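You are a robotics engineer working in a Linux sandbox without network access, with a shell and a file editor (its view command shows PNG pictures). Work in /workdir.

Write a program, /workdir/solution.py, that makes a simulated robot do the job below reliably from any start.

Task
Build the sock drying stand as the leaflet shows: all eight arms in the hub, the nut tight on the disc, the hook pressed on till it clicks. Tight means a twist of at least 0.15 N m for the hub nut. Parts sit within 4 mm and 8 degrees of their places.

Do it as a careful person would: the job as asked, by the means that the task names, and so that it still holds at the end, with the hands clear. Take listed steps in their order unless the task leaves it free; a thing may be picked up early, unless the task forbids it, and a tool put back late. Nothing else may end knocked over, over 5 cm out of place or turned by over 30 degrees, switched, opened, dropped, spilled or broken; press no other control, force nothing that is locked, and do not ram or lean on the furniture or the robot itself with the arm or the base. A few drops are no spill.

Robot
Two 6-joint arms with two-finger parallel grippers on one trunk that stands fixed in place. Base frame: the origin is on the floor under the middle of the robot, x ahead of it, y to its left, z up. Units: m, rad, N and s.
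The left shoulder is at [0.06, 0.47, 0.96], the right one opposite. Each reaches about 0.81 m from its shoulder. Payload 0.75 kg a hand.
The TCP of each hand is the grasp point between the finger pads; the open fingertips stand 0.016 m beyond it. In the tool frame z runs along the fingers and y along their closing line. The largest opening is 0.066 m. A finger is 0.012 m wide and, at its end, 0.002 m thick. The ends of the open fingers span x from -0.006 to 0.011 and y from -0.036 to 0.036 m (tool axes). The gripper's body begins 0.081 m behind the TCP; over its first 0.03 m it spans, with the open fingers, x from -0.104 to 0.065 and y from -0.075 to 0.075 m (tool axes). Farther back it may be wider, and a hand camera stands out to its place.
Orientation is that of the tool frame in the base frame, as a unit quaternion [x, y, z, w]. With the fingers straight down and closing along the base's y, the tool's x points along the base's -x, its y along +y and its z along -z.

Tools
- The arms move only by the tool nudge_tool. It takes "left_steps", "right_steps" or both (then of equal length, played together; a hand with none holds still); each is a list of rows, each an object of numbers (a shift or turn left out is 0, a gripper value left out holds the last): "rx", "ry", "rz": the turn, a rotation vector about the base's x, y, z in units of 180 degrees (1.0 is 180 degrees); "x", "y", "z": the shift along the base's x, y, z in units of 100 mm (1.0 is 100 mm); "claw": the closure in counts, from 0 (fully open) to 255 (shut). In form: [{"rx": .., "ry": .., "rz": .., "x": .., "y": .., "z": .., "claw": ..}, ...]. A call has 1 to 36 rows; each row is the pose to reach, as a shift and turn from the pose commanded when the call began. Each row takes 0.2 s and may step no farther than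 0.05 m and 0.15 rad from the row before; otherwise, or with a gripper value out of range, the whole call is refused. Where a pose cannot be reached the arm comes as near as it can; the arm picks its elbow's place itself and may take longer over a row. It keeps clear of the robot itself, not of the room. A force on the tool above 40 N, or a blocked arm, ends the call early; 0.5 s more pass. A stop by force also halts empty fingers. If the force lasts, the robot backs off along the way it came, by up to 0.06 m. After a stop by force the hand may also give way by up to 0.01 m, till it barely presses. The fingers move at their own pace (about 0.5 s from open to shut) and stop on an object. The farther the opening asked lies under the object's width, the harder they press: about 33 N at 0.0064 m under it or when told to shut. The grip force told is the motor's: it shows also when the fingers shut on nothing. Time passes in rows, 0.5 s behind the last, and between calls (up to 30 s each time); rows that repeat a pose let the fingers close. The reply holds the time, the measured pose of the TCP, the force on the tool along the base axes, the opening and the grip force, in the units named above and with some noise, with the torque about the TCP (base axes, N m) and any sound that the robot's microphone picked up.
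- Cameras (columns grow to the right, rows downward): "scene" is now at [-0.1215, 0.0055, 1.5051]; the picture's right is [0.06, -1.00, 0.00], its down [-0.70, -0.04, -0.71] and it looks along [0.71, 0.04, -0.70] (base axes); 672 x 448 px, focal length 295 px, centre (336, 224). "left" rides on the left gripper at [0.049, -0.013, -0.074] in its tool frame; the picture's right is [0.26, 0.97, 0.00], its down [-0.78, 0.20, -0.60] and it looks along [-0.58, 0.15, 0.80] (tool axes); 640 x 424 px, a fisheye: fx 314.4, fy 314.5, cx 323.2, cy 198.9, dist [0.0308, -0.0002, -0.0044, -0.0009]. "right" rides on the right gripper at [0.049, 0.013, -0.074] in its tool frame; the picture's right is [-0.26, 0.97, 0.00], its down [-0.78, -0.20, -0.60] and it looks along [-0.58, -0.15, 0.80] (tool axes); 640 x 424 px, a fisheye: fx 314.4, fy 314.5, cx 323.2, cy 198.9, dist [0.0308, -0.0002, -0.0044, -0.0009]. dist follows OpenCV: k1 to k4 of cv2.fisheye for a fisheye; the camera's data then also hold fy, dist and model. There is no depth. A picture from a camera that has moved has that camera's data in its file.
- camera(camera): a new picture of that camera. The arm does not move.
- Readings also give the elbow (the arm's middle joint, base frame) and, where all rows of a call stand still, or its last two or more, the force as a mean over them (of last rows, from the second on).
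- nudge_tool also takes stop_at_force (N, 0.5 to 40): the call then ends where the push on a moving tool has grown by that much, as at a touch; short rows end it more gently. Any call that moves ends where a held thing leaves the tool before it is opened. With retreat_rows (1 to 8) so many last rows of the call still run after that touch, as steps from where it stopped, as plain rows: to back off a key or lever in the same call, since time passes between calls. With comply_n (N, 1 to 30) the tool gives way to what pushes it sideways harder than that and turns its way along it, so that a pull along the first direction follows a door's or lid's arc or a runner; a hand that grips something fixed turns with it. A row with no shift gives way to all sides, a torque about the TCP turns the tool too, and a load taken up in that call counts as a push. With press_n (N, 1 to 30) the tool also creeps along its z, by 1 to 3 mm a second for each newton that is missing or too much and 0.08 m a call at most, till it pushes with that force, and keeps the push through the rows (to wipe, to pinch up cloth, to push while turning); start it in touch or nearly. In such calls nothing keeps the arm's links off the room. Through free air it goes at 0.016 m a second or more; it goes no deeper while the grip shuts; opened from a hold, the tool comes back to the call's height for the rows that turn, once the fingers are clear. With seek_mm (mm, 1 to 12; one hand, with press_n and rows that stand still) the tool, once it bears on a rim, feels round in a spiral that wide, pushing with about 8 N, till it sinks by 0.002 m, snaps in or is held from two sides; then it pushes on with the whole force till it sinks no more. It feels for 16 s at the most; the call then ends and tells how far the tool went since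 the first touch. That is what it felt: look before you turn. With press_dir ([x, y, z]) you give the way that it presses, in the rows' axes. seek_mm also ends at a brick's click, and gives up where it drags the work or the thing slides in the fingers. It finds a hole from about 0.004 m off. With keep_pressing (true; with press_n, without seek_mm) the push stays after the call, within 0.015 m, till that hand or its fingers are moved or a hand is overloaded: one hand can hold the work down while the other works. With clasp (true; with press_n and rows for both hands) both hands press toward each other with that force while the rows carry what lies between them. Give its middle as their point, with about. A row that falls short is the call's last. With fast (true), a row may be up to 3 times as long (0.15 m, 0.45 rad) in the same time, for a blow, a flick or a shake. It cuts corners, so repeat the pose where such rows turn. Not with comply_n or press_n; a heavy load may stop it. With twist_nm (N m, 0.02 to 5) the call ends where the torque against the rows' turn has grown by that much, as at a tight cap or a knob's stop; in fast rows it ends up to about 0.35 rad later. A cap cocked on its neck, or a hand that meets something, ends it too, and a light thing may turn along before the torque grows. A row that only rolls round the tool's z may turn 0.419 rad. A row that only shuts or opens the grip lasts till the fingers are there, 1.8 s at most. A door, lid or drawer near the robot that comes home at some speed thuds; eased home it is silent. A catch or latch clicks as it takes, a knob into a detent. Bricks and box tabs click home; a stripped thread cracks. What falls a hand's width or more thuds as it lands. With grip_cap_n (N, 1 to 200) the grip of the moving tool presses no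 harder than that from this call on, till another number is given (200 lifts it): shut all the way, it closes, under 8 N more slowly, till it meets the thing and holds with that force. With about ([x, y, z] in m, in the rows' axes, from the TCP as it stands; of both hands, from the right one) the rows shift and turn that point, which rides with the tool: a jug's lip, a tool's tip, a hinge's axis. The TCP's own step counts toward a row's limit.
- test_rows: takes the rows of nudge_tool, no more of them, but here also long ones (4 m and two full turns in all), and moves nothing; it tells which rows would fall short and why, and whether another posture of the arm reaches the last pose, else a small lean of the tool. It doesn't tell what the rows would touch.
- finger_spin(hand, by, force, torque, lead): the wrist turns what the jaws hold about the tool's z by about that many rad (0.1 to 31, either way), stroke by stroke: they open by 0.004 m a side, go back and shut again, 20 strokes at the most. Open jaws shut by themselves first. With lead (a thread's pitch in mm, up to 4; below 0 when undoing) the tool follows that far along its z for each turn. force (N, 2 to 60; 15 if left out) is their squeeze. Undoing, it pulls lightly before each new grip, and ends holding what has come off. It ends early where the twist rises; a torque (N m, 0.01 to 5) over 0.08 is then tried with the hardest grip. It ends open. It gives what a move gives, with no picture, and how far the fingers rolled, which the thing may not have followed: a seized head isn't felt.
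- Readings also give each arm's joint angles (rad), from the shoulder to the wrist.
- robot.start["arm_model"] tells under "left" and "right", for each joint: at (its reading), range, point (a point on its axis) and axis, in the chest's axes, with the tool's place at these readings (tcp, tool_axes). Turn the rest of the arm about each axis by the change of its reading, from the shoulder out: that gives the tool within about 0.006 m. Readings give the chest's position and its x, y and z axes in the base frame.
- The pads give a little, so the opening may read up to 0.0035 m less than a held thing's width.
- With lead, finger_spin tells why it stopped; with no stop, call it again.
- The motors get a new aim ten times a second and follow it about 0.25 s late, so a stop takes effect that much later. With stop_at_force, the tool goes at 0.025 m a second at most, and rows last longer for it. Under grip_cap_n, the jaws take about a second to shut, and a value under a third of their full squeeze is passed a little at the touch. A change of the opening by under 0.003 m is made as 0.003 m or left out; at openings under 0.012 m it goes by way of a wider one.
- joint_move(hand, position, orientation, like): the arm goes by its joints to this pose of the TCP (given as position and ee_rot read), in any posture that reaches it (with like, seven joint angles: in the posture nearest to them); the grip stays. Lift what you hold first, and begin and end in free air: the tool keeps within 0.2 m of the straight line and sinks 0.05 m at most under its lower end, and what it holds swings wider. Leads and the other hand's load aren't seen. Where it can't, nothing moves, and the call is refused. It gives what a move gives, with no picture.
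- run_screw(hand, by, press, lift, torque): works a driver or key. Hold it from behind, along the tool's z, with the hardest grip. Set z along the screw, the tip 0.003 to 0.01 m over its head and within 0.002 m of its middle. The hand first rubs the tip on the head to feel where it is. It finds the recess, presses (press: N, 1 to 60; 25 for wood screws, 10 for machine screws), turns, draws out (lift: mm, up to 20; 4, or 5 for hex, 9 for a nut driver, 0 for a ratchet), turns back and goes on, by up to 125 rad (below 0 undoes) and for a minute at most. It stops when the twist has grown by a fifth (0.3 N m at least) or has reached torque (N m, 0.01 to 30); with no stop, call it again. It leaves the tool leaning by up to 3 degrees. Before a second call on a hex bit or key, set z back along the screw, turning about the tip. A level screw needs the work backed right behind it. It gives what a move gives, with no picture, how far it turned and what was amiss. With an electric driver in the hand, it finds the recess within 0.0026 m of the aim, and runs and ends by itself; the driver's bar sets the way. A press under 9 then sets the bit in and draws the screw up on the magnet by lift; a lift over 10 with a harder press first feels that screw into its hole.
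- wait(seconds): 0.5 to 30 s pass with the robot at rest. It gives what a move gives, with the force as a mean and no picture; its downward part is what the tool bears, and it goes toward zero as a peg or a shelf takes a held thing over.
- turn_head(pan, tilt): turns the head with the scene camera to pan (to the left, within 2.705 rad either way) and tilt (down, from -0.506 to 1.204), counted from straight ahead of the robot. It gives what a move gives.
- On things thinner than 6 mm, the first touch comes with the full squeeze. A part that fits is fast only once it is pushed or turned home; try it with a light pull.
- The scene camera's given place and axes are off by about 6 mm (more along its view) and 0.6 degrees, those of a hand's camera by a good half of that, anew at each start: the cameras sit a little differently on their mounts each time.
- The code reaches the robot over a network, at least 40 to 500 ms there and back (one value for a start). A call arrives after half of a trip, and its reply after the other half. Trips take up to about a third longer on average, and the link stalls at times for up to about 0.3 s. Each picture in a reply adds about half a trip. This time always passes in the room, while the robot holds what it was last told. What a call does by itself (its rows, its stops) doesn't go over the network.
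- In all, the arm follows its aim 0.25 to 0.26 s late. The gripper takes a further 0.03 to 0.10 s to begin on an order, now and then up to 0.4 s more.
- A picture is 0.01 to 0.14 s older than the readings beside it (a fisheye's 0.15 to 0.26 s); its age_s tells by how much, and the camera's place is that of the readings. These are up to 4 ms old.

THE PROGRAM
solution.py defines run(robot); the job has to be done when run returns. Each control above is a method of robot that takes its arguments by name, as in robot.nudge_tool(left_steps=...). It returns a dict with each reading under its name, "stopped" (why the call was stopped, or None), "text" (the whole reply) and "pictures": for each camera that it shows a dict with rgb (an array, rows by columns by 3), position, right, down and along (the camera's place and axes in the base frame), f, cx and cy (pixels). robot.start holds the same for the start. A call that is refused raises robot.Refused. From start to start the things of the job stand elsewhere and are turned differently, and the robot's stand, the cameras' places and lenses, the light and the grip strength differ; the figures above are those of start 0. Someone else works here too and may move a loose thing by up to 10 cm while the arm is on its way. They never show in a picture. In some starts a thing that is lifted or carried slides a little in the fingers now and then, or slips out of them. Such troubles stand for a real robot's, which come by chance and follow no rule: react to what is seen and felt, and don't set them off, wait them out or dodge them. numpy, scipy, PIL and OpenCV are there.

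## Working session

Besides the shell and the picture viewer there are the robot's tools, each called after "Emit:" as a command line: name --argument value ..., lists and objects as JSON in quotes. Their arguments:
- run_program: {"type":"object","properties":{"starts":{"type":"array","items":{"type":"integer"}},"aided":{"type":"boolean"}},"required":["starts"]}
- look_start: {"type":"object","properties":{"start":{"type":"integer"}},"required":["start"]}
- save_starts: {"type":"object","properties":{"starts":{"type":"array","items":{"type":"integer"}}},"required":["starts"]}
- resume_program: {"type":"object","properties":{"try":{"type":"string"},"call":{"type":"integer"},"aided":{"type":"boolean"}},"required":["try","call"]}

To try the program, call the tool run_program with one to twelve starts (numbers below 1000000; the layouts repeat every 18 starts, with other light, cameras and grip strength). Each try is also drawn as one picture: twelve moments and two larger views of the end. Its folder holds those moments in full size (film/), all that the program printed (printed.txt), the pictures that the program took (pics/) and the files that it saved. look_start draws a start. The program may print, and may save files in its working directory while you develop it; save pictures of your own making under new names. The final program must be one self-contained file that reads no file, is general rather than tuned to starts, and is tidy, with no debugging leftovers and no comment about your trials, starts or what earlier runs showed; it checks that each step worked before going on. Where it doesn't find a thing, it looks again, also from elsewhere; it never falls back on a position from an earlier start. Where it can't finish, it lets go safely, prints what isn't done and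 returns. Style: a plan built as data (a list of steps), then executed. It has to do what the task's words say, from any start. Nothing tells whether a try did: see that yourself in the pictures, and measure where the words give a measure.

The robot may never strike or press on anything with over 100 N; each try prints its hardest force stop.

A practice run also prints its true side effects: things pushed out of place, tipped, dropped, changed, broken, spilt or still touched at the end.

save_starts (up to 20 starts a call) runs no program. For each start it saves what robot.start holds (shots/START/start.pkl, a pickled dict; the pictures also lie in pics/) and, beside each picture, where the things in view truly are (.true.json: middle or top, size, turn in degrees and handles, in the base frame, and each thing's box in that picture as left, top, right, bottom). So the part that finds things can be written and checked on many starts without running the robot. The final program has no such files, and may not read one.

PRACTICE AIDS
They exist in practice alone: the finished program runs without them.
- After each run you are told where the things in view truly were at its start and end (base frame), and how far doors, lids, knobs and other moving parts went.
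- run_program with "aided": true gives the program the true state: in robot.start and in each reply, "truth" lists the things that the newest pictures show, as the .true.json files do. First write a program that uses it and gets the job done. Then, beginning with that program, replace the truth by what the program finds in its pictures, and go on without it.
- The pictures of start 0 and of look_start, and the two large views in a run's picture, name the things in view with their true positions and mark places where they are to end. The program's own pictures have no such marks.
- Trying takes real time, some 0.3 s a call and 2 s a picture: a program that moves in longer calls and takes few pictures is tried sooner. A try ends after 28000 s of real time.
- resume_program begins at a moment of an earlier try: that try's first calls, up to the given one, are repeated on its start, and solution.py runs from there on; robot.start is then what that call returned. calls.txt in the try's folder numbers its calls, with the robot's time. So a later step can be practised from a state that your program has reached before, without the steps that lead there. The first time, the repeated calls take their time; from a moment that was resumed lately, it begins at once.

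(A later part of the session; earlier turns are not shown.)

Emit:
run_program --starts '[82,83,84,85,86,87,88]'

```text
start 82: the program ran to its end; ended at 1069 s after 683 calls; force stops 0; side effects: none; picture: runs/051_start82/film.png
truly, at the start (base frame, m): sock stand foot middle [0.476, 0.064, 0.779], turned -173.0 degrees; square pole middle [0.538, -0.276, 0.831], turned -79.0 degrees; sock stand hub middle [0.354, -0.228, 0.805], turned 24.0 degrees; peg arm middle [0.299, 0.333, 0.792], turned -95.0 degrees; peg arm middle [0.335, 0.329, 0.792], turned -95.0 degrees; peg arm middle [0.371, 0.326, 0.792], turned -95.0 degrees; peg arm middle [0.406, 0.323, 0.792], turned -95.0 degrees; peg arm middle [0.442, 0.32, 0.792], turned -95.0 degrees; peg arm middle [0.478, 0.317, 0.792], turned -95.0 degrees; peg arm middle [0.514, 0.314, 0.792], turned -95.0 degrees; peg arm middle [0.55, 0.311, 0.792], turned -95.0 degrees; locking disc middle [0.447, -0.25, 0.761], turned -31.0 degrees; hub nut middle [0.339, -0.379, 0.763], turned 87.0 degrees; sock stand hook middle [0.598, -0.249, 0.755], turned -94.0 degrees; arm board middle [0.424, 0.317, 0.779], turned -95.0 degrees; hub board middle [0.442, -0.249, 0.762], turned -79.0 degrees
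truly, at the end (base frame, m): sock stand foot middle [0.385, 0.055, 0.779], turned 176.0 degrees; square pole middle [0.385, 0.054, 0.839], turned -94.0 degrees; sock stand hub middle [0.385, 0.055, 0.925], turned -4.0 degrees; peg arm middle [0.304, 0.062, 0.92], turned 174.0 degrees; peg arm middle [0.448, 0.106, 0.92], turned 38.0 degrees; peg arm middle [0.333, 0.117, 0.92], turned 129.0 degrees; peg arm middle [0.322, 0.003, 0.92], turned -141.0 degrees; peg arm middle [0.436, -0.009, 0.92], turned -52.0 degrees; peg arm middle [0.376, -0.026, 0.92], turned -97.0 degrees; peg arm middle [0.466, 0.045, 0.921], turned -8.0 degrees; peg arm middle [0.393, 0.136, 0.92], turned 84.0 degrees; locking disc middle [0.385, 0.055, 0.957], turned -115.0 degrees; hub nut middle [0.385, 0.055, 0.977], turned -41.0 degrees; sock stand hook middle [0.384, 0.055, 1.012], turned 177.0 degrees; arm board middle [0.418, 0.319, 0.779], turned -95.0 degrees
Trouble with 'nut tight on the disc': the nut is not where it was.
The nut is on the disc, with a twist of about 0.33 N m.
The stand is built.

start 83: the program ran to its end; ended at 1044 s after 672 calls; force stops 0; side effects: none; picture: runs/051_start83/film.png
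truly, at the start (base frame, m): sock stand foot middle [0.486, 0.055, 0.768], turned 100.0 degrees; square pole middle [0.511, -0.359, 0.821], turned -88.0 degrees; sock stand hub middle [0.3, -0.486, 0.767], turned 165.0 degrees; peg arm middle [0.323, 0.284, 0.782], turned -81.0 degrees; peg arm middle [0.359, 0.289, 0.782], turned -81.0 degrees; peg arm middle [0.394, 0.295, 0.782], turned -81.0 degrees; peg arm middle [0.43, 0.301, 0.782], turned -81.0 degrees; peg arm middle [0.465, 0.307, 0.782], turned -81.0 degrees; peg arm middle [0.501, 0.313, 0.782], turned -81.0 degrees; peg arm middle [0.536, 0.319, 0.782], turned -81.0 degrees; peg arm middle [0.572, 0.324, 0.782], turned -81.0 degrees; locking disc middle [0.413, -0.279, 0.751], turned 35.0 degrees; hub nut middle [0.595, -0.289, 0.752], turned -44.0 degrees; sock stand hook middle [0.294, -0.29, 0.752], turned 3.0 degrees; arm board middle [0.448, 0.3, 0.769], turned -81.0 degrees; hub board middle [0.419, -0.317, 0.752], turned -88.0 degrees
truly, at the end (base frame, m): sock stand foot middle [0.35, 0.041, 0.768], turned 104.0 degrees; square pole middle [0.35, 0.041, 0.829], turned -76.0 degrees; sock stand hub middle [0.35, 0.041, 0.914], turned -76.0 degrees; peg arm middle [0.271, 0.023, 0.91], turned -168.0 degrees; peg arm middle [0.331, 0.12, 0.91], turned 103.0 degrees; peg arm middle [0.368, -0.038, 0.91], turned -78.0 degrees; peg arm middle [0.43, 0.059, 0.91], turned 13.0 degrees; peg arm middle [0.307, -0.027, 0.91], turned -123.0 degrees; peg arm middle [0.281, 0.085, 0.91], turned 147.0 degrees; peg arm middle [0.419, -0.002, 0.91], turned -33.0 degrees; peg arm middle [0.394, 0.11, 0.91], turned 57.0 degrees; locking disc middle [0.351, 0.041, 0.946], turned -56.0 degrees; hub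 nut middle [0.35, 0.041, 0.966], turned -52.0 degrees; sock stand hook middle [0.35, 0.041, 1.002], turned -169.0 degrees
The nut is on the disc, with a twist of about 0.43 N m.
The stand is built.

start 84: the program ran to its end; ended at 1074 s after 658 calls; force stops 0; side effects: none; picture: runs/051_start84/film.png
truly, at the start (base frame, m): sock stand foot middle [0.366, 0.004, 0.771], turned 27.0 degrees; square pole middle [0.517, -0.328, 0.824], turned -81.0 degrees; sock stand hub middle [0.438, -0.251, 0.797], turned 55.0 degrees; peg arm middle [0.258, 0.255, 0.785], turned -91.0 degrees; peg arm middle [0.293, 0.255, 0.785], turned -91.0 degrees; peg arm middle [0.329, 0.254, 0.785], turned -91.0 degrees; peg arm middle [0.365, 0.254, 0.785], turned -91.0 degrees; peg arm middle [0.401, 0.253, 0.785], turned -91.0 degrees; peg arm middle [0.437, 0.253, 0.785], turned -91.0 degrees; peg arm middle [0.473, 0.252, 0.785], turned -91.0 degrees; peg arm middle [0.509, 0.252, 0.785], turned -91.0 degrees; locking disc middle [0.545, -0.213, 0.751], turned 27.0 degrees; hub nut middle [0.29, -0.344, 0.756], turned 141.0 degrees; sock stand hook middle [0.296, -0.419, 0.747], turned 20.0 degrees; arm board middle [0.383, 0.249, 0.772], turned -91.0 degrees; hub board middle [0.421, -0.299, 0.755], turned -81.0 degrees
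truly, at the end (base frame, m): sock stand foot middle [0.295, 0.012, 0.771], turned 12.0 degrees; square pole middle [0.295, 0.012, 0.832], turned -78.0 degrees; sock stand hub middle [0.295, 0.013, 0.917], turned -78.0 degrees; peg arm middle [0.278, 0.092, 0.913], turned 101.0 degrees; peg arm middle [0.215, -0.003, 0.913], turned -169.0 degrees; peg arm middle [0.248, -0.054, 0.913], turned -125.0 degrees; peg arm middle [0.309, -0.068, 0.913], turned -81.0 degrees; peg arm middle [0.374, 0.029, 0.913], turned 11.0 degrees; peg arm middle [0.227, 0.058, 0.913], turned 146.0 degrees; peg arm middle [0.361, -0.034, 0.913], turned -36.0 degrees; peg arm middle [0.341, 0.08, 0.913], turned 55.0 degrees; locking disc middle [0.295, 0.012, 0.95], turned 5.0 degrees; hub nut middle [0.295, 0.013, 0.969], turned 33.0 degrees; sock stand hook middle [0.294, 0.012, 1.005], turned -134.0 degrees
The nut is on the disc, with a twist of about 0.46 N m.
The stand is built.

start 85: the program ran to its end; ended at 1364 s after 711 calls; force stops 0; side effects: none; picture: runs/051_start85/film.png
truly, at the start (base frame, m): sock stand foot middle [0.452, -0.076, 0.768], turned -137.0 degrees; square pole middle [0.563, -0.436, 0.82], turned -104.0 degrees; sock stand hub middle [0.306, -0.457, 0.786], turned -108.0 degrees; peg arm middle [0.331, 0.2, 0.781], turned -92.0 degrees; peg arm middle [0.367, 0.199, 0.781], turned -92.0 degrees; peg arm middle [0.403, 0.198, 0.781], turned -92.0 degrees; peg arm middle [0.439, 0.197, 0.781], turned -92.0 degrees; peg arm middle [0.475, 0.196, 0.781], turned -92.0 degrees; peg arm middle [0.511, 0.195, 0.781], turned -92.0 degrees; peg arm middle [0.547, 0.194, 0.781], turned -92.0 degrees; peg arm middle [0.583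, 0.193, 0.781], turned -92.0 degrees; locking disc middle [0.369, -0.334, 0.75], turned 87.0 degrees; hub nut middle [0.497, -0.32, 0.76], turned -170.0 degrees; sock stand hook middle [0.394, -0.424, 0.751], turned -60.0 degrees; arm board middle [0.457, 0.192, 0.768], turned -92.0 degrees; hub board middle [0.486, -0.371, 0.751], turned -104.0 degrees
truly, at the end (base frame, m): sock stand foot middle [0.344, 0.02, 0.768], turned -135.0 degrees; square pole middle [0.344, 0.02, 0.828], turned -45.0 degrees; sock stand hub middle [0.344, 0.02, 0.914], turned -134.0 degrees; peg arm middle [0.263, 0.022, 0.909], turned 179.0 degrees; peg arm middle [0.345, 0.102, 0.909], turned 89.0 degrees; peg arm middle [0.343, -0.061, 0.909], turned -91.0 degrees; peg arm middle [0.426, 0.02, 0.909], turned 0.0 degrees; peg arm middle [0.287, 0.079, 0.909], turned 134.0 degrees; peg arm middle [0.403, 0.077, 0.909], turned 44.0 degrees; peg arm middle [0.286, -0.036, 0.909], turned -136.0 degrees; peg arm middle [0.402, -0.038, 0.909], turned -46.0 degrees; locking disc middle [0.344, 0.021, 0.946], turned -68.0 degrees; hub nut middle [0.344, 0.02, 0.965], turned -76.0 degrees; sock stand hook middle [0.344, 0.02, 1.001], turned -147.0 degrees
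Trouble with 'arm 6 into the hub': the arm is not where it was.
Trouble with 'arm 8 into the hub': the arm is not where it was.
Trouble with 'nut tight on the disc': the nut is not tight on the disc.
The nut is on the disc, with a twist of about 0.53 N m.
The stand is built.

start 86: the program ran to its end; ended at 1020 s after 662 calls; force stops 0; side effects: none; picture: runs/051_start86/film.png
truly, at the start (base frame, m): sock stand foot middle [0.494, 0.005, 0.766], turned 47.0 degrees; square pole middle [0.544, -0.379, 0.819], turned -97.0 degrees; sock stand hub middle [0.305, -0.254, 0.785], turned -10.0 degrees; peg arm middle [0.393, 0.269, 0.78], turned -98.0 degrees; peg arm middle [0.429, 0.264, 0.78], turned -98.0 degrees; peg arm middle [0.465, 0.259, 0.78], turned -98.0 degrees; peg arm middle [0.5, 0.254, 0.78], turned -98.0 degrees; peg arm middle [0.536, 0.248, 0.78], turned -98.0 degrees; peg arm middle [0.571, 0.243, 0.78], turned -98.0 degrees; peg arm middle [0.607, 0.238, 0.78], turned -98.0 degrees; peg arm middle [0.643, 0.233, 0.78], turned -98.0 degrees; locking disc middle [0.491, -0.263, 0.749], turned 36.0 degrees; hub nut middle [0.614, -0.335, 0.75], turned 73.0 degrees; sock stand hook middle [0.56, -0.27, 0.751], turned -3.0 degrees; hub board middle [0.46, -0.324, 0.75], turned -97.0 degrees
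truly, at the end (base frame, m): sock stand foot middle [0.365, 0.038, 0.766], turned 59.0 degrees; square pole middle [0.365, 0.038, 0.827], turned -121.0 degrees; sock stand hub middle [0.365, 0.038, 0.913], turned -120.0 degrees; peg arm middle [0.286, 0.018, 0.908], turned -166.0 degrees; peg arm middle [0.345, 0.117, 0.908], turned 104.0 degrees; peg arm middle [0.384, -0.041, 0.908], turned -77.0 degrees; peg arm middle [0.295, 0.08, 0.908], turned 149.0 degrees; peg arm middle [0.408, 0.107, 0.908], turned 58.0 degrees; peg arm middle [0.444, 0.058, 0.908], turned 14.0 degrees; peg arm middle [0.322, -0.031, 0.908], turned -122.0 degrees; peg arm middle [0.435, -0.004, 0.908], turned -31.0 degrees; locking disc middle [0.365, 0.038, 0.945], turned -29.0 degrees; hub nut middle [0.365, 0.038, 0.964], turned 78.0 degrees; sock stand hook middle [0.365, 0.038, 1.0], turned -154.0 degrees
The nut is on the disc, with a twist of about 0.39 N m.
The stand is built.

start 87: the program ran to its end; ended at 507 s after 288 calls; force stops 0; side effects: none; picture: runs/051_start87/film.png
truly, at the start (base frame, m): sock stand foot middle [0.441, -0.108, 0.766], turned 55.0 degrees; square pole middle [0.473, -0.376, 0.818], turned -99.0 degrees; sock stand hub middle [0.277, -0.349, 0.792], turned 31.0 degrees; peg arm middle [0.34, 0.206, 0.779], turned -98.0 degrees; peg arm middle [0.376, 0.201, 0.779], turned -98.0 degrees; peg arm middle [0.411, 0.196, 0.779], turned -98.0 degrees; peg arm middle [0.447, 0.191, 0.779], turned -98.0 degrees; peg arm middle [0.483, 0.186, 0.779], turned -98.0 degrees; peg arm middle [0.518, 0.181, 0.779], turned -98.0 degrees; peg arm middle [0.554, 0.176, 0.779], turned -98.0 degrees; peg arm middle [0.59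, 0.171, 0.779], turned -98.0 degrees; locking disc middle [0.375, -0.33, 0.748], turned 156.0 degrees; hub nut middle [0.552, -0.406, 0.75], turned 88.0 degrees; sock stand hook middle [0.462, -0.414, 0.747], turned 37.0 degrees; arm board middle [0.464, 0.185, 0.766], turned -98.0 degrees; hub board middle [0.391, -0.318, 0.749], turned -99.0 degrees
truly, at the end (base frame, m): sock stand foot middle [0.327, 0.014, 0.766], turned 63.0 degrees; square pole middle [0.326, 0.014, 0.826], turned 63.0 degrees; sock stand hub middle [0.325, 0.013, 0.912], turned -117.0 degrees; peg arm middle [0.339, 0.207, 0.779], turned -98.0 degrees; peg arm middle [0.249, -0.012, 0.903], turned -162.0 degrees; peg arm middle [0.41, 0.197, 0.779], turned -98.0 degrees; peg arm middle [0.296, -0.176, 0.739], turned -12.0 degrees; peg arm middle [0.481, 0.187, 0.779], turned -98.0 degrees; peg arm middle [0.517, 0.182, 0.779], turned -98.0 degrees; peg arm middle [0.553, 0.177, 0.779], turned -98.0 degrees; peg arm middle [0.588, 0.172, 0.779], turned -98.0 degrees; locking disc middle [0.373, -0.33, 0.748], turned 156.0 degrees; hub nut middle [0.552, -0.406, 0.75], turned 88.0 degrees; sock stand hook middle [0.46, -0.415, 0.747], turned 37.0 degrees
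Trouble with 'arm 2 into the hub': stopped in row 13 (left hand): the held thing left the tool; the commanded pose is now the measured one.
The arm has slipped.
Trouble with 'arm 2 into the hub': no grip brings the arm to its place.
Trouble with 'arm 2 into the hub': no grip brings the arm to its place.
Trouble with 'arm 2 into the hub': no grip brings the arm to its place.
Trouble with 'arm 2 into the hub': no grip brings the arm to its place.
Trouble with 'arm 2 into the hub': no grip brings the arm to its place.
Trouble with 'arm 2 into the hub': no grip brings the arm to its place.
Trouble with 'arm 2 into the hub': no grip brings the arm to its place.
Trouble with 'arm 2 into the hub': no grip brings the arm to its place.
Trouble with 'arm 2 into the hub': no grip brings the arm to its place.
Trouble with 'arm 2 into the hub': no grip brings the arm to its place.
Trouble with 'arm 2 into the hub': no grip brings the arm to its place.
Not done: arm 2 into the hub; arm 3 into the hub; arm 4 into the hub; arm 5 into the hub; arm 6 into the hub; arm 7 into the hub; arm 8 into the hub; disc onto the hub; nut tight on the disc; hook pressed on till it clicks

start 88: the program ran to its end; ended at 1378 s after 706 calls; force stops 0; side effects: none; picture: runs/051_start88/film.png
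truly, at the start (base frame, m): sock stand foot middle [0.542, 0.059, 0.766], turned -78.0 degrees; square pole middle [0.661, -0.255, 0.819], turned -73.0 degrees; sock stand hub middle [0.55, -0.268, 0.792], turned 144.0 degrees; peg arm middle [0.351, 0.361, 0.78], turned -99.0 degrees; peg arm middle [0.387, 0.355, 0.78], turned -99.0 degrees; peg arm middle [0.422, 0.349, 0.78], turned -99.0 degrees; peg arm middle [0.458, 0.343, 0.78], turned -99.0 degrees; peg arm middle [0.493, 0.337, 0.78], turned -99.0 degrees; peg arm middle [0.529, 0.331, 0.78], turned -99.0 degrees; peg arm middle [0.565, 0.326, 0.78], turned -99.0 degrees; peg arm middle [0.6, 0.32, 0.78], turned -99.0 degrees; locking disc middle [0.683, -0.182, 0.747], turned 23.0 degrees; hub nut middle [0.385, -0.338, 0.75], turned 164.0 degrees; sock stand hook middle [0.608, -0.215, 0.75], turned -127.0 degrees; arm board middle [0.475, 0.336, 0.767], turned -99.0 degrees; hub board middle [0.562, -0.238, 0.75], turned -73.0 degrees
truly, at the end (base frame, m): sock stand foot middle [0.408, 0.068, 0.766], turned -83.0 degrees; square pole middle [0.408, 0.068, 0.827], turned 7.0 degrees; sock stand hub middle [0.408, 0.068, 0.912], turned 97.0 degrees; peg arm middle [0.488, 0.077, 0.908], turned 6.0 degrees; peg arm middle [0.345, 0.119, 0.907], turned 140.0 degrees; peg arm middle [0.47, 0.016, 0.908], turned -40.0 degrees; peg arm middle [0.356, 0.005, 0.908], turned -130.0 degrees; peg arm middle [0.459, 0.132, 0.908], turned 51.0 degrees; peg arm middle [0.415, -0.013, 0.907], turned -85.0 degrees; peg arm middle [0.327, 0.059, 0.907], turned -174.0 degrees; peg arm middle [0.399, 0.149, 0.908], turned 96.0 degrees; locking disc middle [0.408, 0.068, 0.944], turned 88.0 degrees; hub nut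 middle [0.408, 0.068, 0.964], turned 40.0 degrees; sock stand hook middle [0.407, 0.068, 0.999], turned 121.0 degrees
The nut is on the disc, with a twist of about 0.37 N m.
The stand is built.
```

View /workdir/runs/051_start87/film.png

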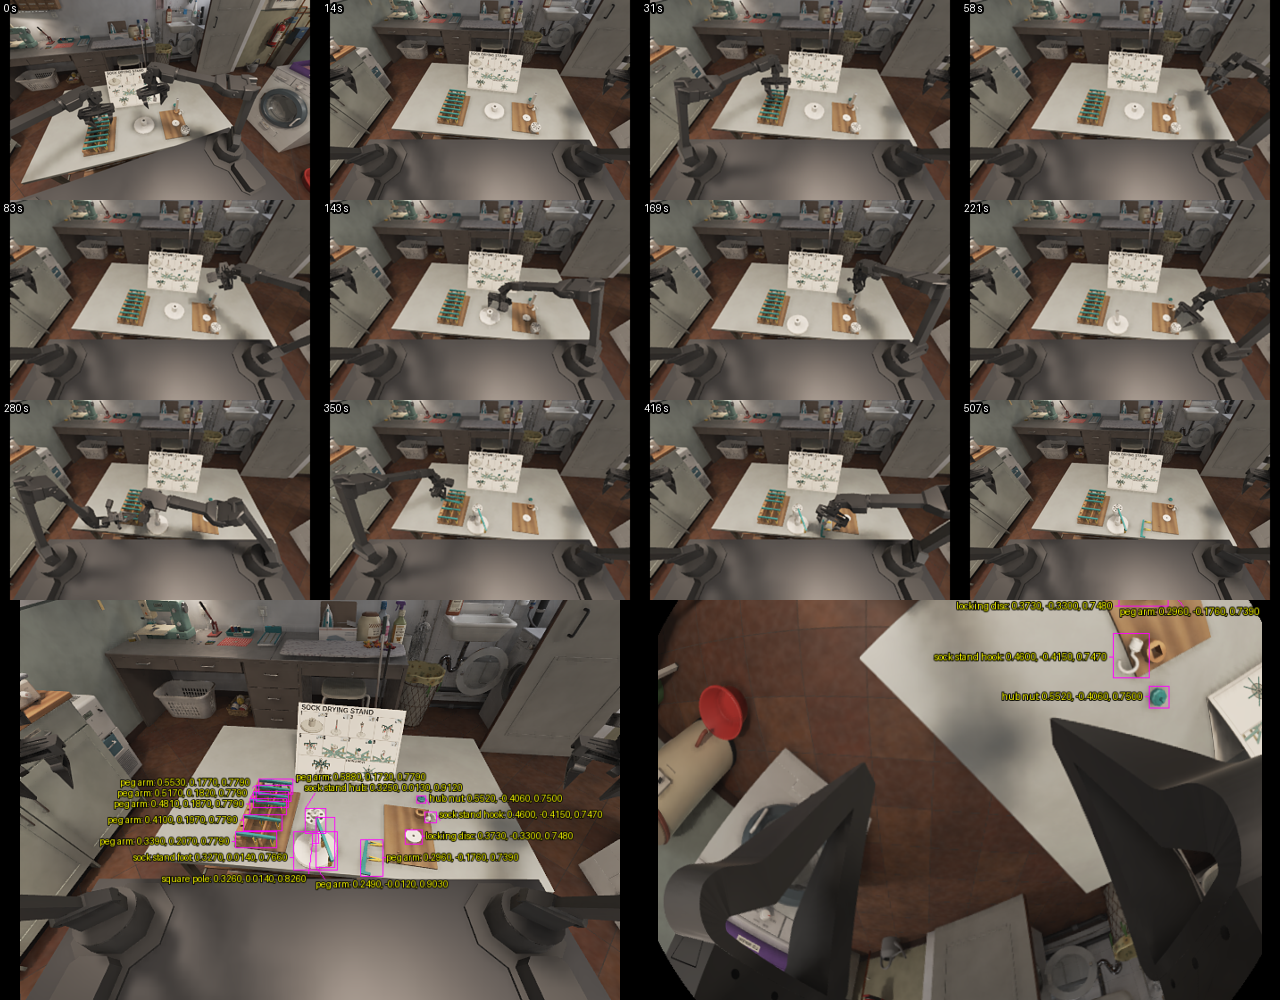

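```bash
cd /workdir; ls src dev; ls runs/051_start87; tail -60 runs/051_start87/calls.txt | cut -c1-200
```

```text
dev:
after.sh
base0.py
calib.py
calls.py
cam0.py
cams.py
drop.py
e1.py
e10.py
e11.py
e2.py
e3.py
e4.py
e5.py
e6.py
e7.py
e8.py
e9.py
final_v1.py
final_v2.py
final_v3.py
fitkin.py
fits.py
foot.py
go.py
kin0.py
lag.py
layouts.py
lib.py
log.py
models.py
own.py
replay.py
resume.py
sfm.py
slide.py
state.py
sub.py
sum.py
surveys.py
t50.py
t51.py
t52.py
t53.py
teal.py
twists.py
unused.py
yaws.py

src:
10_geometry.py
15_shapes.py
18_parts.py
20_pictures.py
30_calibration.py
35_fitting.py
40_search.py
50_robot.py
55_bench.py
60_moves.py
65_handling.py
70_building.py
90_plan.py
calls.txt
film
film.png
pics
printed.txt
solution.py
229 392.9 s camera
230 395.1 s nudge_tool
231 395.2 s camera
232 398.3 s nudge_tool
233 398.4 s camera
234 403.8 s nudge_tool
235 403.9 s camera
236 407.6 s nudge_tool
237 407.6 s camera
238 410.9 s nudge_tool
239 411.0 s camera
240 415.7 s nudge_tool
241 415.8 s camera
242 418.3 s nudge_tool
243 418.4 s camera
244 421.4 s nudge_tool
245 421.5 s camera
246 425.6 s nudge_tool
247 425.7 s camera
248 427.6 s nudge_tool
249 427.7 s camera
250 431.0 s nudge_tool
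251 431.0 s camera
252 436.0 s nudge_tool
253 436.1 s camera
254 440.1 s nudge_tool
255 440.2 s camera
256 442.9 s nudge_tool
257 443.0 s camera
258 448.2 s nudge_tool
259 448.3 s camera
260 451.1 s nudge_tool
261 451.2 s camera
262 454.5 s nudge_tool
263 454.6 s camera
264 459.8 s nudge_tool
265 459.8 s camera
266 462.7 s nudge_tool
267 462.8 s camera
268 466.9 s nudge_tool
269 467.0 s camera
270 471.9 s nudge_tool
271 471.9 s camera
272 473.8 s nudge_tool
273 473.9 s camera
274 477.4 s nudge_tool
275 477.5 s camera
276 481.6 s nudge_tool
277 481.7 s camera
278 484.3 s nudge_tool
279 484.4 s camera
280 487.5 s nudge_tool
281 487.6 s camera
282 493.5 s nudge_tool
283 493.6 s camera
284 496.9 s nudge_tool
285 496.9 s camera
286 500.4 s nudge_tool
287 500.5 s camera
288 507.4 s nudge_tool
```

```bash
cd /workdir; wc -l src/*; cat src/65_handling.py
```

```text
   128 src/10_geometry.py
   153 src/15_shapes.py
    72 src/18_parts.py
    59 src/20_pictures.py
    90 src/30_calibration.py
   153 src/35_fitting.py
   232 src/40_search.py
   283 src/50_robot.py
   203 src/55_bench.py
   204 src/60_moves.py
   322 src/65_handling.py
   400 src/70_building.py
    40 src/90_plan.py
  2339 total
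# ---------------------------------------------------------------- taking and putting down

@dataclasses.dataclass(eq=False)
class Grip:
    """A way to hold a thing: the tool's pose in it, the width between the pads, and how much it is disliked.

    Far off, the fingers may come at it a little askew; the thing then rights itself between them."""
    pose: np.ndarray
    width: float
    cost: float
    askew: np.ndarray = None


def grips(place, width, azimuths, leans, depth, cost, skews=(0,)):
    """Grips of a place that lies depth beyond the tool's point (mm and degrees). A lean above 0 has the camera below."""
    def tool(azimuth, lean, skew):
        return (pose(np.multiply(place, MM)) @ turn("z", azimuth * DEG) @ turn("x", skew * DEG)
                @ attitude(0, lean * DEG) @ shift(z=-depth * MM))

    return [Grip(tool(azimuth, lean, 0), width * MM, cost(lean) + (skew / 7) ** 2, tool(azimuth, lean, skew))
            for azimuth in azimuths for lean in leans for skew in skews]


SQUARE, ROUND, FLATS = range(0, 360, 90), range(0, 360, 15), range(0, 360, 45)
LEANS, SKEWS = range(-120, 121, 10), range(-14, 15, 7)
SIDELONG = [lean for lean in LEANS if abs(lean) >= 50]
SEEN_END_ON = -30
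GRIPS = {
    FOOT: grips((0, 0, 44), 40, ROUND, (-60, -50, -40, 40, 50, 60), 4, lambda lean: 0),
    POLE: (grips((0, 0, 130), 16, SQUARE, LEANS, 3,
                 lambda lean: ((lean + 25) / 90) ** 2 + (lean > 10 or lean == SEEN_END_ON))
           + grips((0, 0, 125), 16, SQUARE, SIDELONG, 10, lambda lean: 0.5 + ((lean + 25) / 90) ** 2)
           + grips((0, 0, 95), 16, SQUARE, SIDELONG, 12, lambda lean: 0.7 + ((lean + 25) / 90) ** 2, SKEWS)),
    HUB: grips((0, 0, 50), 58, ROUND, LEANS, 3, lambda lean: ((lean + 15) / 70) ** 2),
    PEG_ARM: grips((20, 0, 8), 8, (0,), range(-50, 51, 5), 9, lambda lean: (lean / 40) ** 2, (-9, -6, -3, 0, 3, 6, 9)),
    DISC: grips((0, 0, 6.5), 54, ROUND, range(-60, 61, 5), 12, lambda lean: (lean / 50) ** 2),
    NUT: grips((0, 0, 10), 29, FLATS, LEANS, 10, lambda lean: (lean / 50) ** 2),
    HOOK: (grips((0, 0, 12.5), 18, (90, 270), SIDELONG, 11.5, lambda lean: ((abs(lean) - 60) / 50) ** 2)
           + grips((0, 0, 12.5), 18, (90, 270), SIDELONG, 12.5, lambda lean: 3, SKEWS)
           + grips((0, 0, 11), 18, (0, 180), range(-50, 51, 10), 10, lambda lean: (lean / 50) ** 2)),
}
STAND_OFF = 0.045


def pull_out(thing):
    """How far a thing is lifted straight up when it is taken."""
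    return {FOOT: 0.0, POLE: 0.055, HUB: 0.048, PEG_ARM: 0.07}.get(thing.kind, 0.03)


def jaw_gap(width):
    """How far the fingers open to go round something of this width."""
    return min(1.3 * width + 0.01, OPEN)


class Site:
    """Poses at which a thing is to be taken or left, and what each grip of each arm costs there."""

    def __init__(self, mover, thing, poses, rise, choices, taking):
        self.mover, self.thing, self.poses, self.choices = mover, thing, poses, choices
        tools = np.array(poses) @ np.array([grip.askew if taking else grip.pose for grip in choices])[:, None]
        self.tools = np.array([tools, tools @ shift(z=-STAND_OFF), shift(z=rise) @ tools])
        low = (tools[..., 2, :3] @ PALM.corners.T).min(-1) + tools[..., 2, 3] < mover.bench.height + 6 * MM
        self.costs = np.array([arm.strain(self.tools).max(0) + np.where(low, np.inf, 0) for arm in mover.arms])
        self.costs += 0.5 * taking * sum(np.linalg.norm(tools - T, axis=(2, 3)) < 0.4 for T in mover.missed_from)
        self.checked = np.zeros(self.costs.shape, bool)

    def check(self, index):
        """Adds to a cost how tight the place is for the hand. Tells whether that had been done already."""
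        if self.checked[index]:
            return True
        arm, grip, bench = self.mover.arms[index[0]], self.choices[index[1]], self.mover.bench
        others, own = bench.bodies(self.thing), [(self.thing.kind.shape, self.poses[index[2]])]
        postures = [arm.bodies(arm.solve(T), jaw_gap(grip.width)) for T in self.tools[:, index[1], index[2]]]
        fingers = min(bench.room(bodies[:2], others, 0.004) for bodies in postures)
        rest = min([bench.room(bodies[2:4], others, clearance(bodies[:3], bodies[4:])) for bodies in postures]
                   + [clearance(postures[0][2:3], own)])
        cramped = fingers < -1.5 * MM or rest < 6 * MM
        self.costs[index] += np.inf if cramped else 0.3 * np.exp(-fingers / MM) + 3 * np.exp(-rest / 0.008)
        self.checked[index] = True
        return False


def best_carry(start, end):
    """The cheapest arm and grip that suit both sites: (cost, arm's number, grip's number, pose numbers), or None."""
    liking = np.array([grip.cost for grip in start.choices])
    while True:
        total = liking + start.costs.min(2) + end.costs.min(2)
        way = np.unravel_index(total.argmin(), total.shape)
        if not np.isfinite(total[way]):
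            return None
        picks = [site.costs[way].argmin() for site in (start, end)]
        if start.check((*way, picks[0])) and end.check((*way, picks[1])):
            return total[way], *way, picks


class Handler(Mover):
    """Takes things, carries them and puts them down."""

    def site(self, thing, poses, rise=None, choices=None, taking=False):
        rise = pull_out(thing) if rise is None else rise
        return Site(self, thing, poses, rise, choices or GRIPS[thing.kind], taking)

    def carrier(self, thing):
        return next((arm for arm in self.arms if arm.held is thing), None)

    def source(self, thing):
        return self.site(thing, [thing.pose], taking=True)

    def approach(self, arm, thing, grip):
        """Brings the open fingers round a thing, after a last look at it from just before it. Returns the pose aimed at."""
        dbg('grasp', thing.kind.name, arm.side, 'lean %.0f' % (angle_between(grip.pose[:3, 2], -UP) / DEG), 'x up %.2f' % grip.pose[2, 0], 'skew %.0f' % (angle_between(grip.pose[:3, 1], grip.askew[:3, 1]) / DEG), 'cost %.1f' % grip.cost)
        self.park(self.other(arm))
        self.travel(arm, thing.pose @ grip.askew @ shift(z=-STAND_OFF), jaw_gap(grip.width))
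        turning = min(0.06, 2 * MM / thing.kind.shape.ball[1])
        spread = np.array([2.5 * MM, 2.5 * MM, 1.5 * MM, 0.012, 0.012, turning if thing.kind.sides else 0.001])
        if not self.bench.refit(thing, [self.rig.look(arm.side)], spread, wider=spread * [3, 3, 1, 1, 1, 3]):
            self.missed_from.append(thing.pose @ grip.askew)
            thing.lose()
            raise Failure(f"the {thing.kind.name} is not where it was")
        T, tips = thing.pose @ grip.askew, (0, 0, 0.01)
        arm.glide(T @ shift(z=-0.026))
        arm.settle(T @ shift(z=-0.023), (1.5 * MM, 2.5 * MM, 0.03), tips)
        arm.glide(T @ shift(z=-0.003), 0.06)
        arm.settle(T, (1.2 * MM, 1.2 * MM, 0.03), tips, tries=2)
        return T

    def grasp(self, arm, thing, grip):
        T = self.approach(arm, thing, grip)
        arm.grip(0)
        dbg('   shut', arm.opening(), arm.reading('grip_force'), fmt(1e3 * between(T, arm.tool())))
        if not -4 * MM < arm.opening() - grip.width < 3 * MM:
            self.let_go(arm, grip.width)
            raise Failure(f"the fingers did not close on the {thing.kind.name}")
        off_centre = between(np.eye(4), inverse(T) @ arm.tool()) * [1, 0, 1, 0, 1, 0]
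        arm.held, arm.hold, arm.width = thing, inverse(grip.pose @ nudged(np.eye(4), off_centre)), arm.opening()
        thing.last_pose, thing.holder = thing.pose, None

    def take(self, arm, thing, grip):
        """Grasps a thing and lifts it: straight up or, near the table's edge, away from that as far as the way is clear."""
        self.grasp(arm, thing, grip)
        low, high = (shift(z=height) @ arm.tool() for height in (0.012, pull_out(thing)))
        edge = max(self.bench.rim, key=lambda side: side @ np.r_[thing.middle[:2], 1])
        for inward in np.arange(0.12 - self.bench.inset(thing.middle), 0.03, -0.02) if thing.kind is not PEG_ARM else ():
            way = between(low, shift(*-inward * edge[:2]) @ high)
            path = [arm.solve(nudged(low, share * way)) for share in np.linspace(0, 1, 7)]
            if all(q is not None and self.room(arm, q, arm.opening(), self.bench.bodies()) > 3 * MM for q in path):
                dbg('   inward', inward)
                arm.play(arm.aims(path), 0.08)
                return
        arm.glide(high, 0.07)

    def see_hold(self, arm, views):
        """Finds how the held thing sits in the fingers now."""
        thing, tool = arm.held, views[0].tool
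        thing.pose, pads = tool @ arm.hold, tool @ shift(z=0.008)
        if thing.kind is POLE:
            self.bench.find_slide(thing, views, pads)
        snug, slid = [MM, 0.5 * MM, MM, 0.01, 0.02, 0.01], [5 * MM, 0.5 * MM, 5 * MM, 0.015, 0.14, 0.015]
        found = not arm.has_slipped() and self.bench.refit(thing, views, snug, pads, wider=slid)
        if not found:
            arm.width = None
            raise Failure(f"the {thing.kind.name} is not to be seen in the fingers")
        arm.hold = inverse(tool) @ thing.pose
        return found

    def let_go(self, arm, width=None):
        """Opens the fingers without strain on what they hold, and draws them back."""
        if arm.held:
            arm.held.pose = arm.tool() @ arm.hold
        gap = jaw_gap(width or arm.opening())
        arm.held = None
        arm.relax(gap)
        self.back_off(arm, -STAND_OFF * arm.tool()[:3, 2])

    @staticmethod
    def back_off(arm, way):
        """Moves the tool straight along this way, as far as the arm reaches."""
        goals = [pose(share * way) @ arm.tool() for share in (1, 0.7, 0.45)]
        arm.glide(next((T for T in goals if arm.solve(T) is not None), arm.tool()))

    def free_spots(self, thing, radius, overhang=0.0):
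        """Places of the table at which a disc of this radius lies clear of the rest, with the gap that is left."""
        bench = self.bench
        spots = np.array([(x, y, bench.height) for x in np.arange(0.24, 0.7, 0.005) for y in np.arange(-0.6, 0.6, 0.005)])
        gaps = bench.inset(spots) + overhang
        for shape, T in bench.bodies(thing):
            gaps = np.minimum(gaps, footprint_gap(shape, T, spots))
        return spots[gaps > radius], gaps[gaps > radius] - radius

    def choose_top(self, pole, end):
        """The pole's ends are alike. Its top is the one by which it is best carried to the site, or else best taken."""
        def costs(T):
            start = self.site(pole, [T], taking=True)
            return [carry[0] if carry else np.inf for carry in (best_carry(start, end), best_carry(start, start))]

        pole.pose = min((pole.pose, pole.pose @ END_FOR_END), key=costs)

    def fetch(self, thing, goals, rise):
        """Takes a thing so that it can be brought to one of the goals, by way of the table if need be."""
        for _ in range(3):
            if thing.pose is None:
                self.seek(thing)
            end = self.site(thing, goals, rise)
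            if thing.kind is POLE:
                self.choose_top(thing, end)
            start = self.source(thing)
            direct = best_carry(start, end)
            dbg('fetch', thing.kind.name, direct)
            relay = None if direct and direct[0] < 3 else self.best_relay(thing, end)
            if direct and (not relay or direct[0] < relay[0] + 2):
                self.take(self.arms[direct[1]], thing, start.choices[direct[2]])
                return self.arms[direct[1]]
            if not relay:
                break
            _, arm, grip, rest = relay
            self.take(arm, thing, grip)
            self.put_down(arm, rest)
        thing.lose()
        raise Failure(f"no grip brings the {thing.kind.name} to its place")

    def resting_poses(self, thing):
        """Poses in which a thing may be left for a while: away from tall things, handy for both arms or for one."""
        if thing.kind is PEG_ARM:
            return [T for _, T in self.bench.holders(thing)]
        spots, gaps = self.free_spots(thing, thing.kind.shape.ball[1] + 0.012)
        awkward, chosen = -np.minimum(gaps, 0.05), []
        for shape, T in self.bench.bodies(thing):
            if apply(T, shape.corners)[:, 2].max() > self.bench.height + 0.08:
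                awkward = np.maximum(awkward, 0.2 - 2 * footprint_gap(shape, T, spots))
        reaches = [np.abs(np.linalg.norm((spots - arm.shoulder[:3, 3])[:, :2], axis=1) - 0.4) for arm in self.arms]
        for count, reach in zip((4, 6, 8), (np.maximum(*reaches), *reaches)):
            for spot in spots[np.argsort(reach + awkward)]:
                if len(chosen) < count and all(np.linalg.norm(spot - other) > 0.06 for other in chosen):
                    chosen.append(spot)
        rests = {POLE: POLE.rests[1:2], HOOK: HOOK.rests[:2], NUT: NUT.rests[:2]}.get(thing.kind, thing.kind.rests[:1])
        return [pose(spot) @ turn("z", yaw * DEG) @ rest for spot in chosen for yaw in range(0, 360, 20) for rest in rests]

    def best_relay(self, thing, end):
        """The best way to put a thing down so that it can be taken anew for the site: (cost, arm, grip, pose)."""
        start, rests = self.source(thing), self.resting_poses(thing)
        leave = retake = self.site(thing, rests)
        while True:
            legs = [(np.array([grip.cost for grip in far.choices]) + far.costs.min(2))[..., None] + near.costs
                    for near, far in ((leave, start), (retake, end))]
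            total = sum(leg.min((0, 1)) for leg in legs)
            k = total.argmin()
            if not np.isfinite(total[k]):
                return None
            first, second = (np.unravel_index(leg[..., k].argmin(), leg.shape[:2]) for leg in legs)
            if (start.check((*first, 0)) and end.check((*second, end.costs[second].argmin()))
                    and leave.check((*first, k)) and retake.check((*second, k))):
                dbg('relay', total[k], first, second, fmt(rests[k][:3, 3] * 1e3))
                return total[k], self.arms[first[0]], start.choices[first[1]], rests[k]

    def put_down(self, arm, rest):
        self.park(self.other(arm))
        self.travel(arm, shift(z=pull_out(arm.held)) @ rest @ inverse(arm.hold))
        with contextlib.suppress(Failure):
            self.see_hold(arm, [self.rig.look(arm.side)])
        T = rest @ inverse(arm.hold)
        arm.glide(shift(z=0.02) @ T)
        arm.settle(shift(z=0.02) @ T, (MM, 2 * MM, 0.03))
        arm.glide(shift(z=-0.003) @ T, 0.03)
        self.let_go(arm)

    def lay_aside(self, arm):
        """Puts the held thing down in a free place or where it was taken, whichever suits its hold best."""
        rests = self.resting_poses(arm.held) + [arm.held.last_pose]
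        try:
            self.put_down(arm, rests[self.best_place(arm, rests)])
        except Failure:
            arm.width = None
            raise

    def best_place(self, arm, poses, rise=None):
        """The number of the pose to which the held thing is brought most easily."""
        site = self.site(arm.held, poses, rise, [Grip(inverse(arm.hold), arm.opening(), 0)])
        site.costs[self.arms.index(self.other(arm))] = np.inf
        carry = best_carry(site, site)
        if not carry:
            raise Failure(f"the {arm.held.kind.name} cannot be placed as it is held")
        return carry[3][0]

    def give_up(self, arm):
        """Gives up a thing that has slipped. If it still hangs in the fingers, it is set down where it was taken."""
        thing, tool = arm.held, arm.tool()
        thing.pose = tool @ arm.hold
        if arm.opening() > 2 * MM:
            slide = max(apply(thing.pose, thing.kind.shape.corners)[:, 2].max() - tool[2, 3], 0) + 0.005
            arm.hold = inverse(tool) @ shift(z=-slide) @ thing.pose
            self.travel(arm, shift(z=pull_out(thing)) @ thing.last_pose @ inverse(arm.hold))
            arm.sink(pull_out(thing) + slide + 0.005)
            self.let_go(arm)
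        arm.held = None
        thing.lose()

    def clear_hands(self):
        self.recover(empty_handed=True)
        for arm in self.arms:
            self.park(arm)

    def recover(self, empty_handed):
        """After a failure: frees the hands from where they are, and notes what has slipped out of them."""
        for arm in self.arms:
            if not arm.in_step:
                arm.jump(arm.joints())
            if arm.held:
                arm.grip(0)
            if arm.has_slipped():
                print(f"The {arm.held.kind.name} has slipped.")
                self.give_up(arm)
            hand = arm.bodies()[:4] + self.bench.load(arm)
            if self.bench.room(hand, self.bench.bodies()) < 0.01 < clearance(hand, self.bench.fixed):
                with contextlib.suppress(Failure):
                    if arm.held:
                        self.back_off(arm, 0.06 * UP)
                    else:
                        self.let_go(arm)
            if arm.held and empty_handed:
                self.lay_aside(arm)
```

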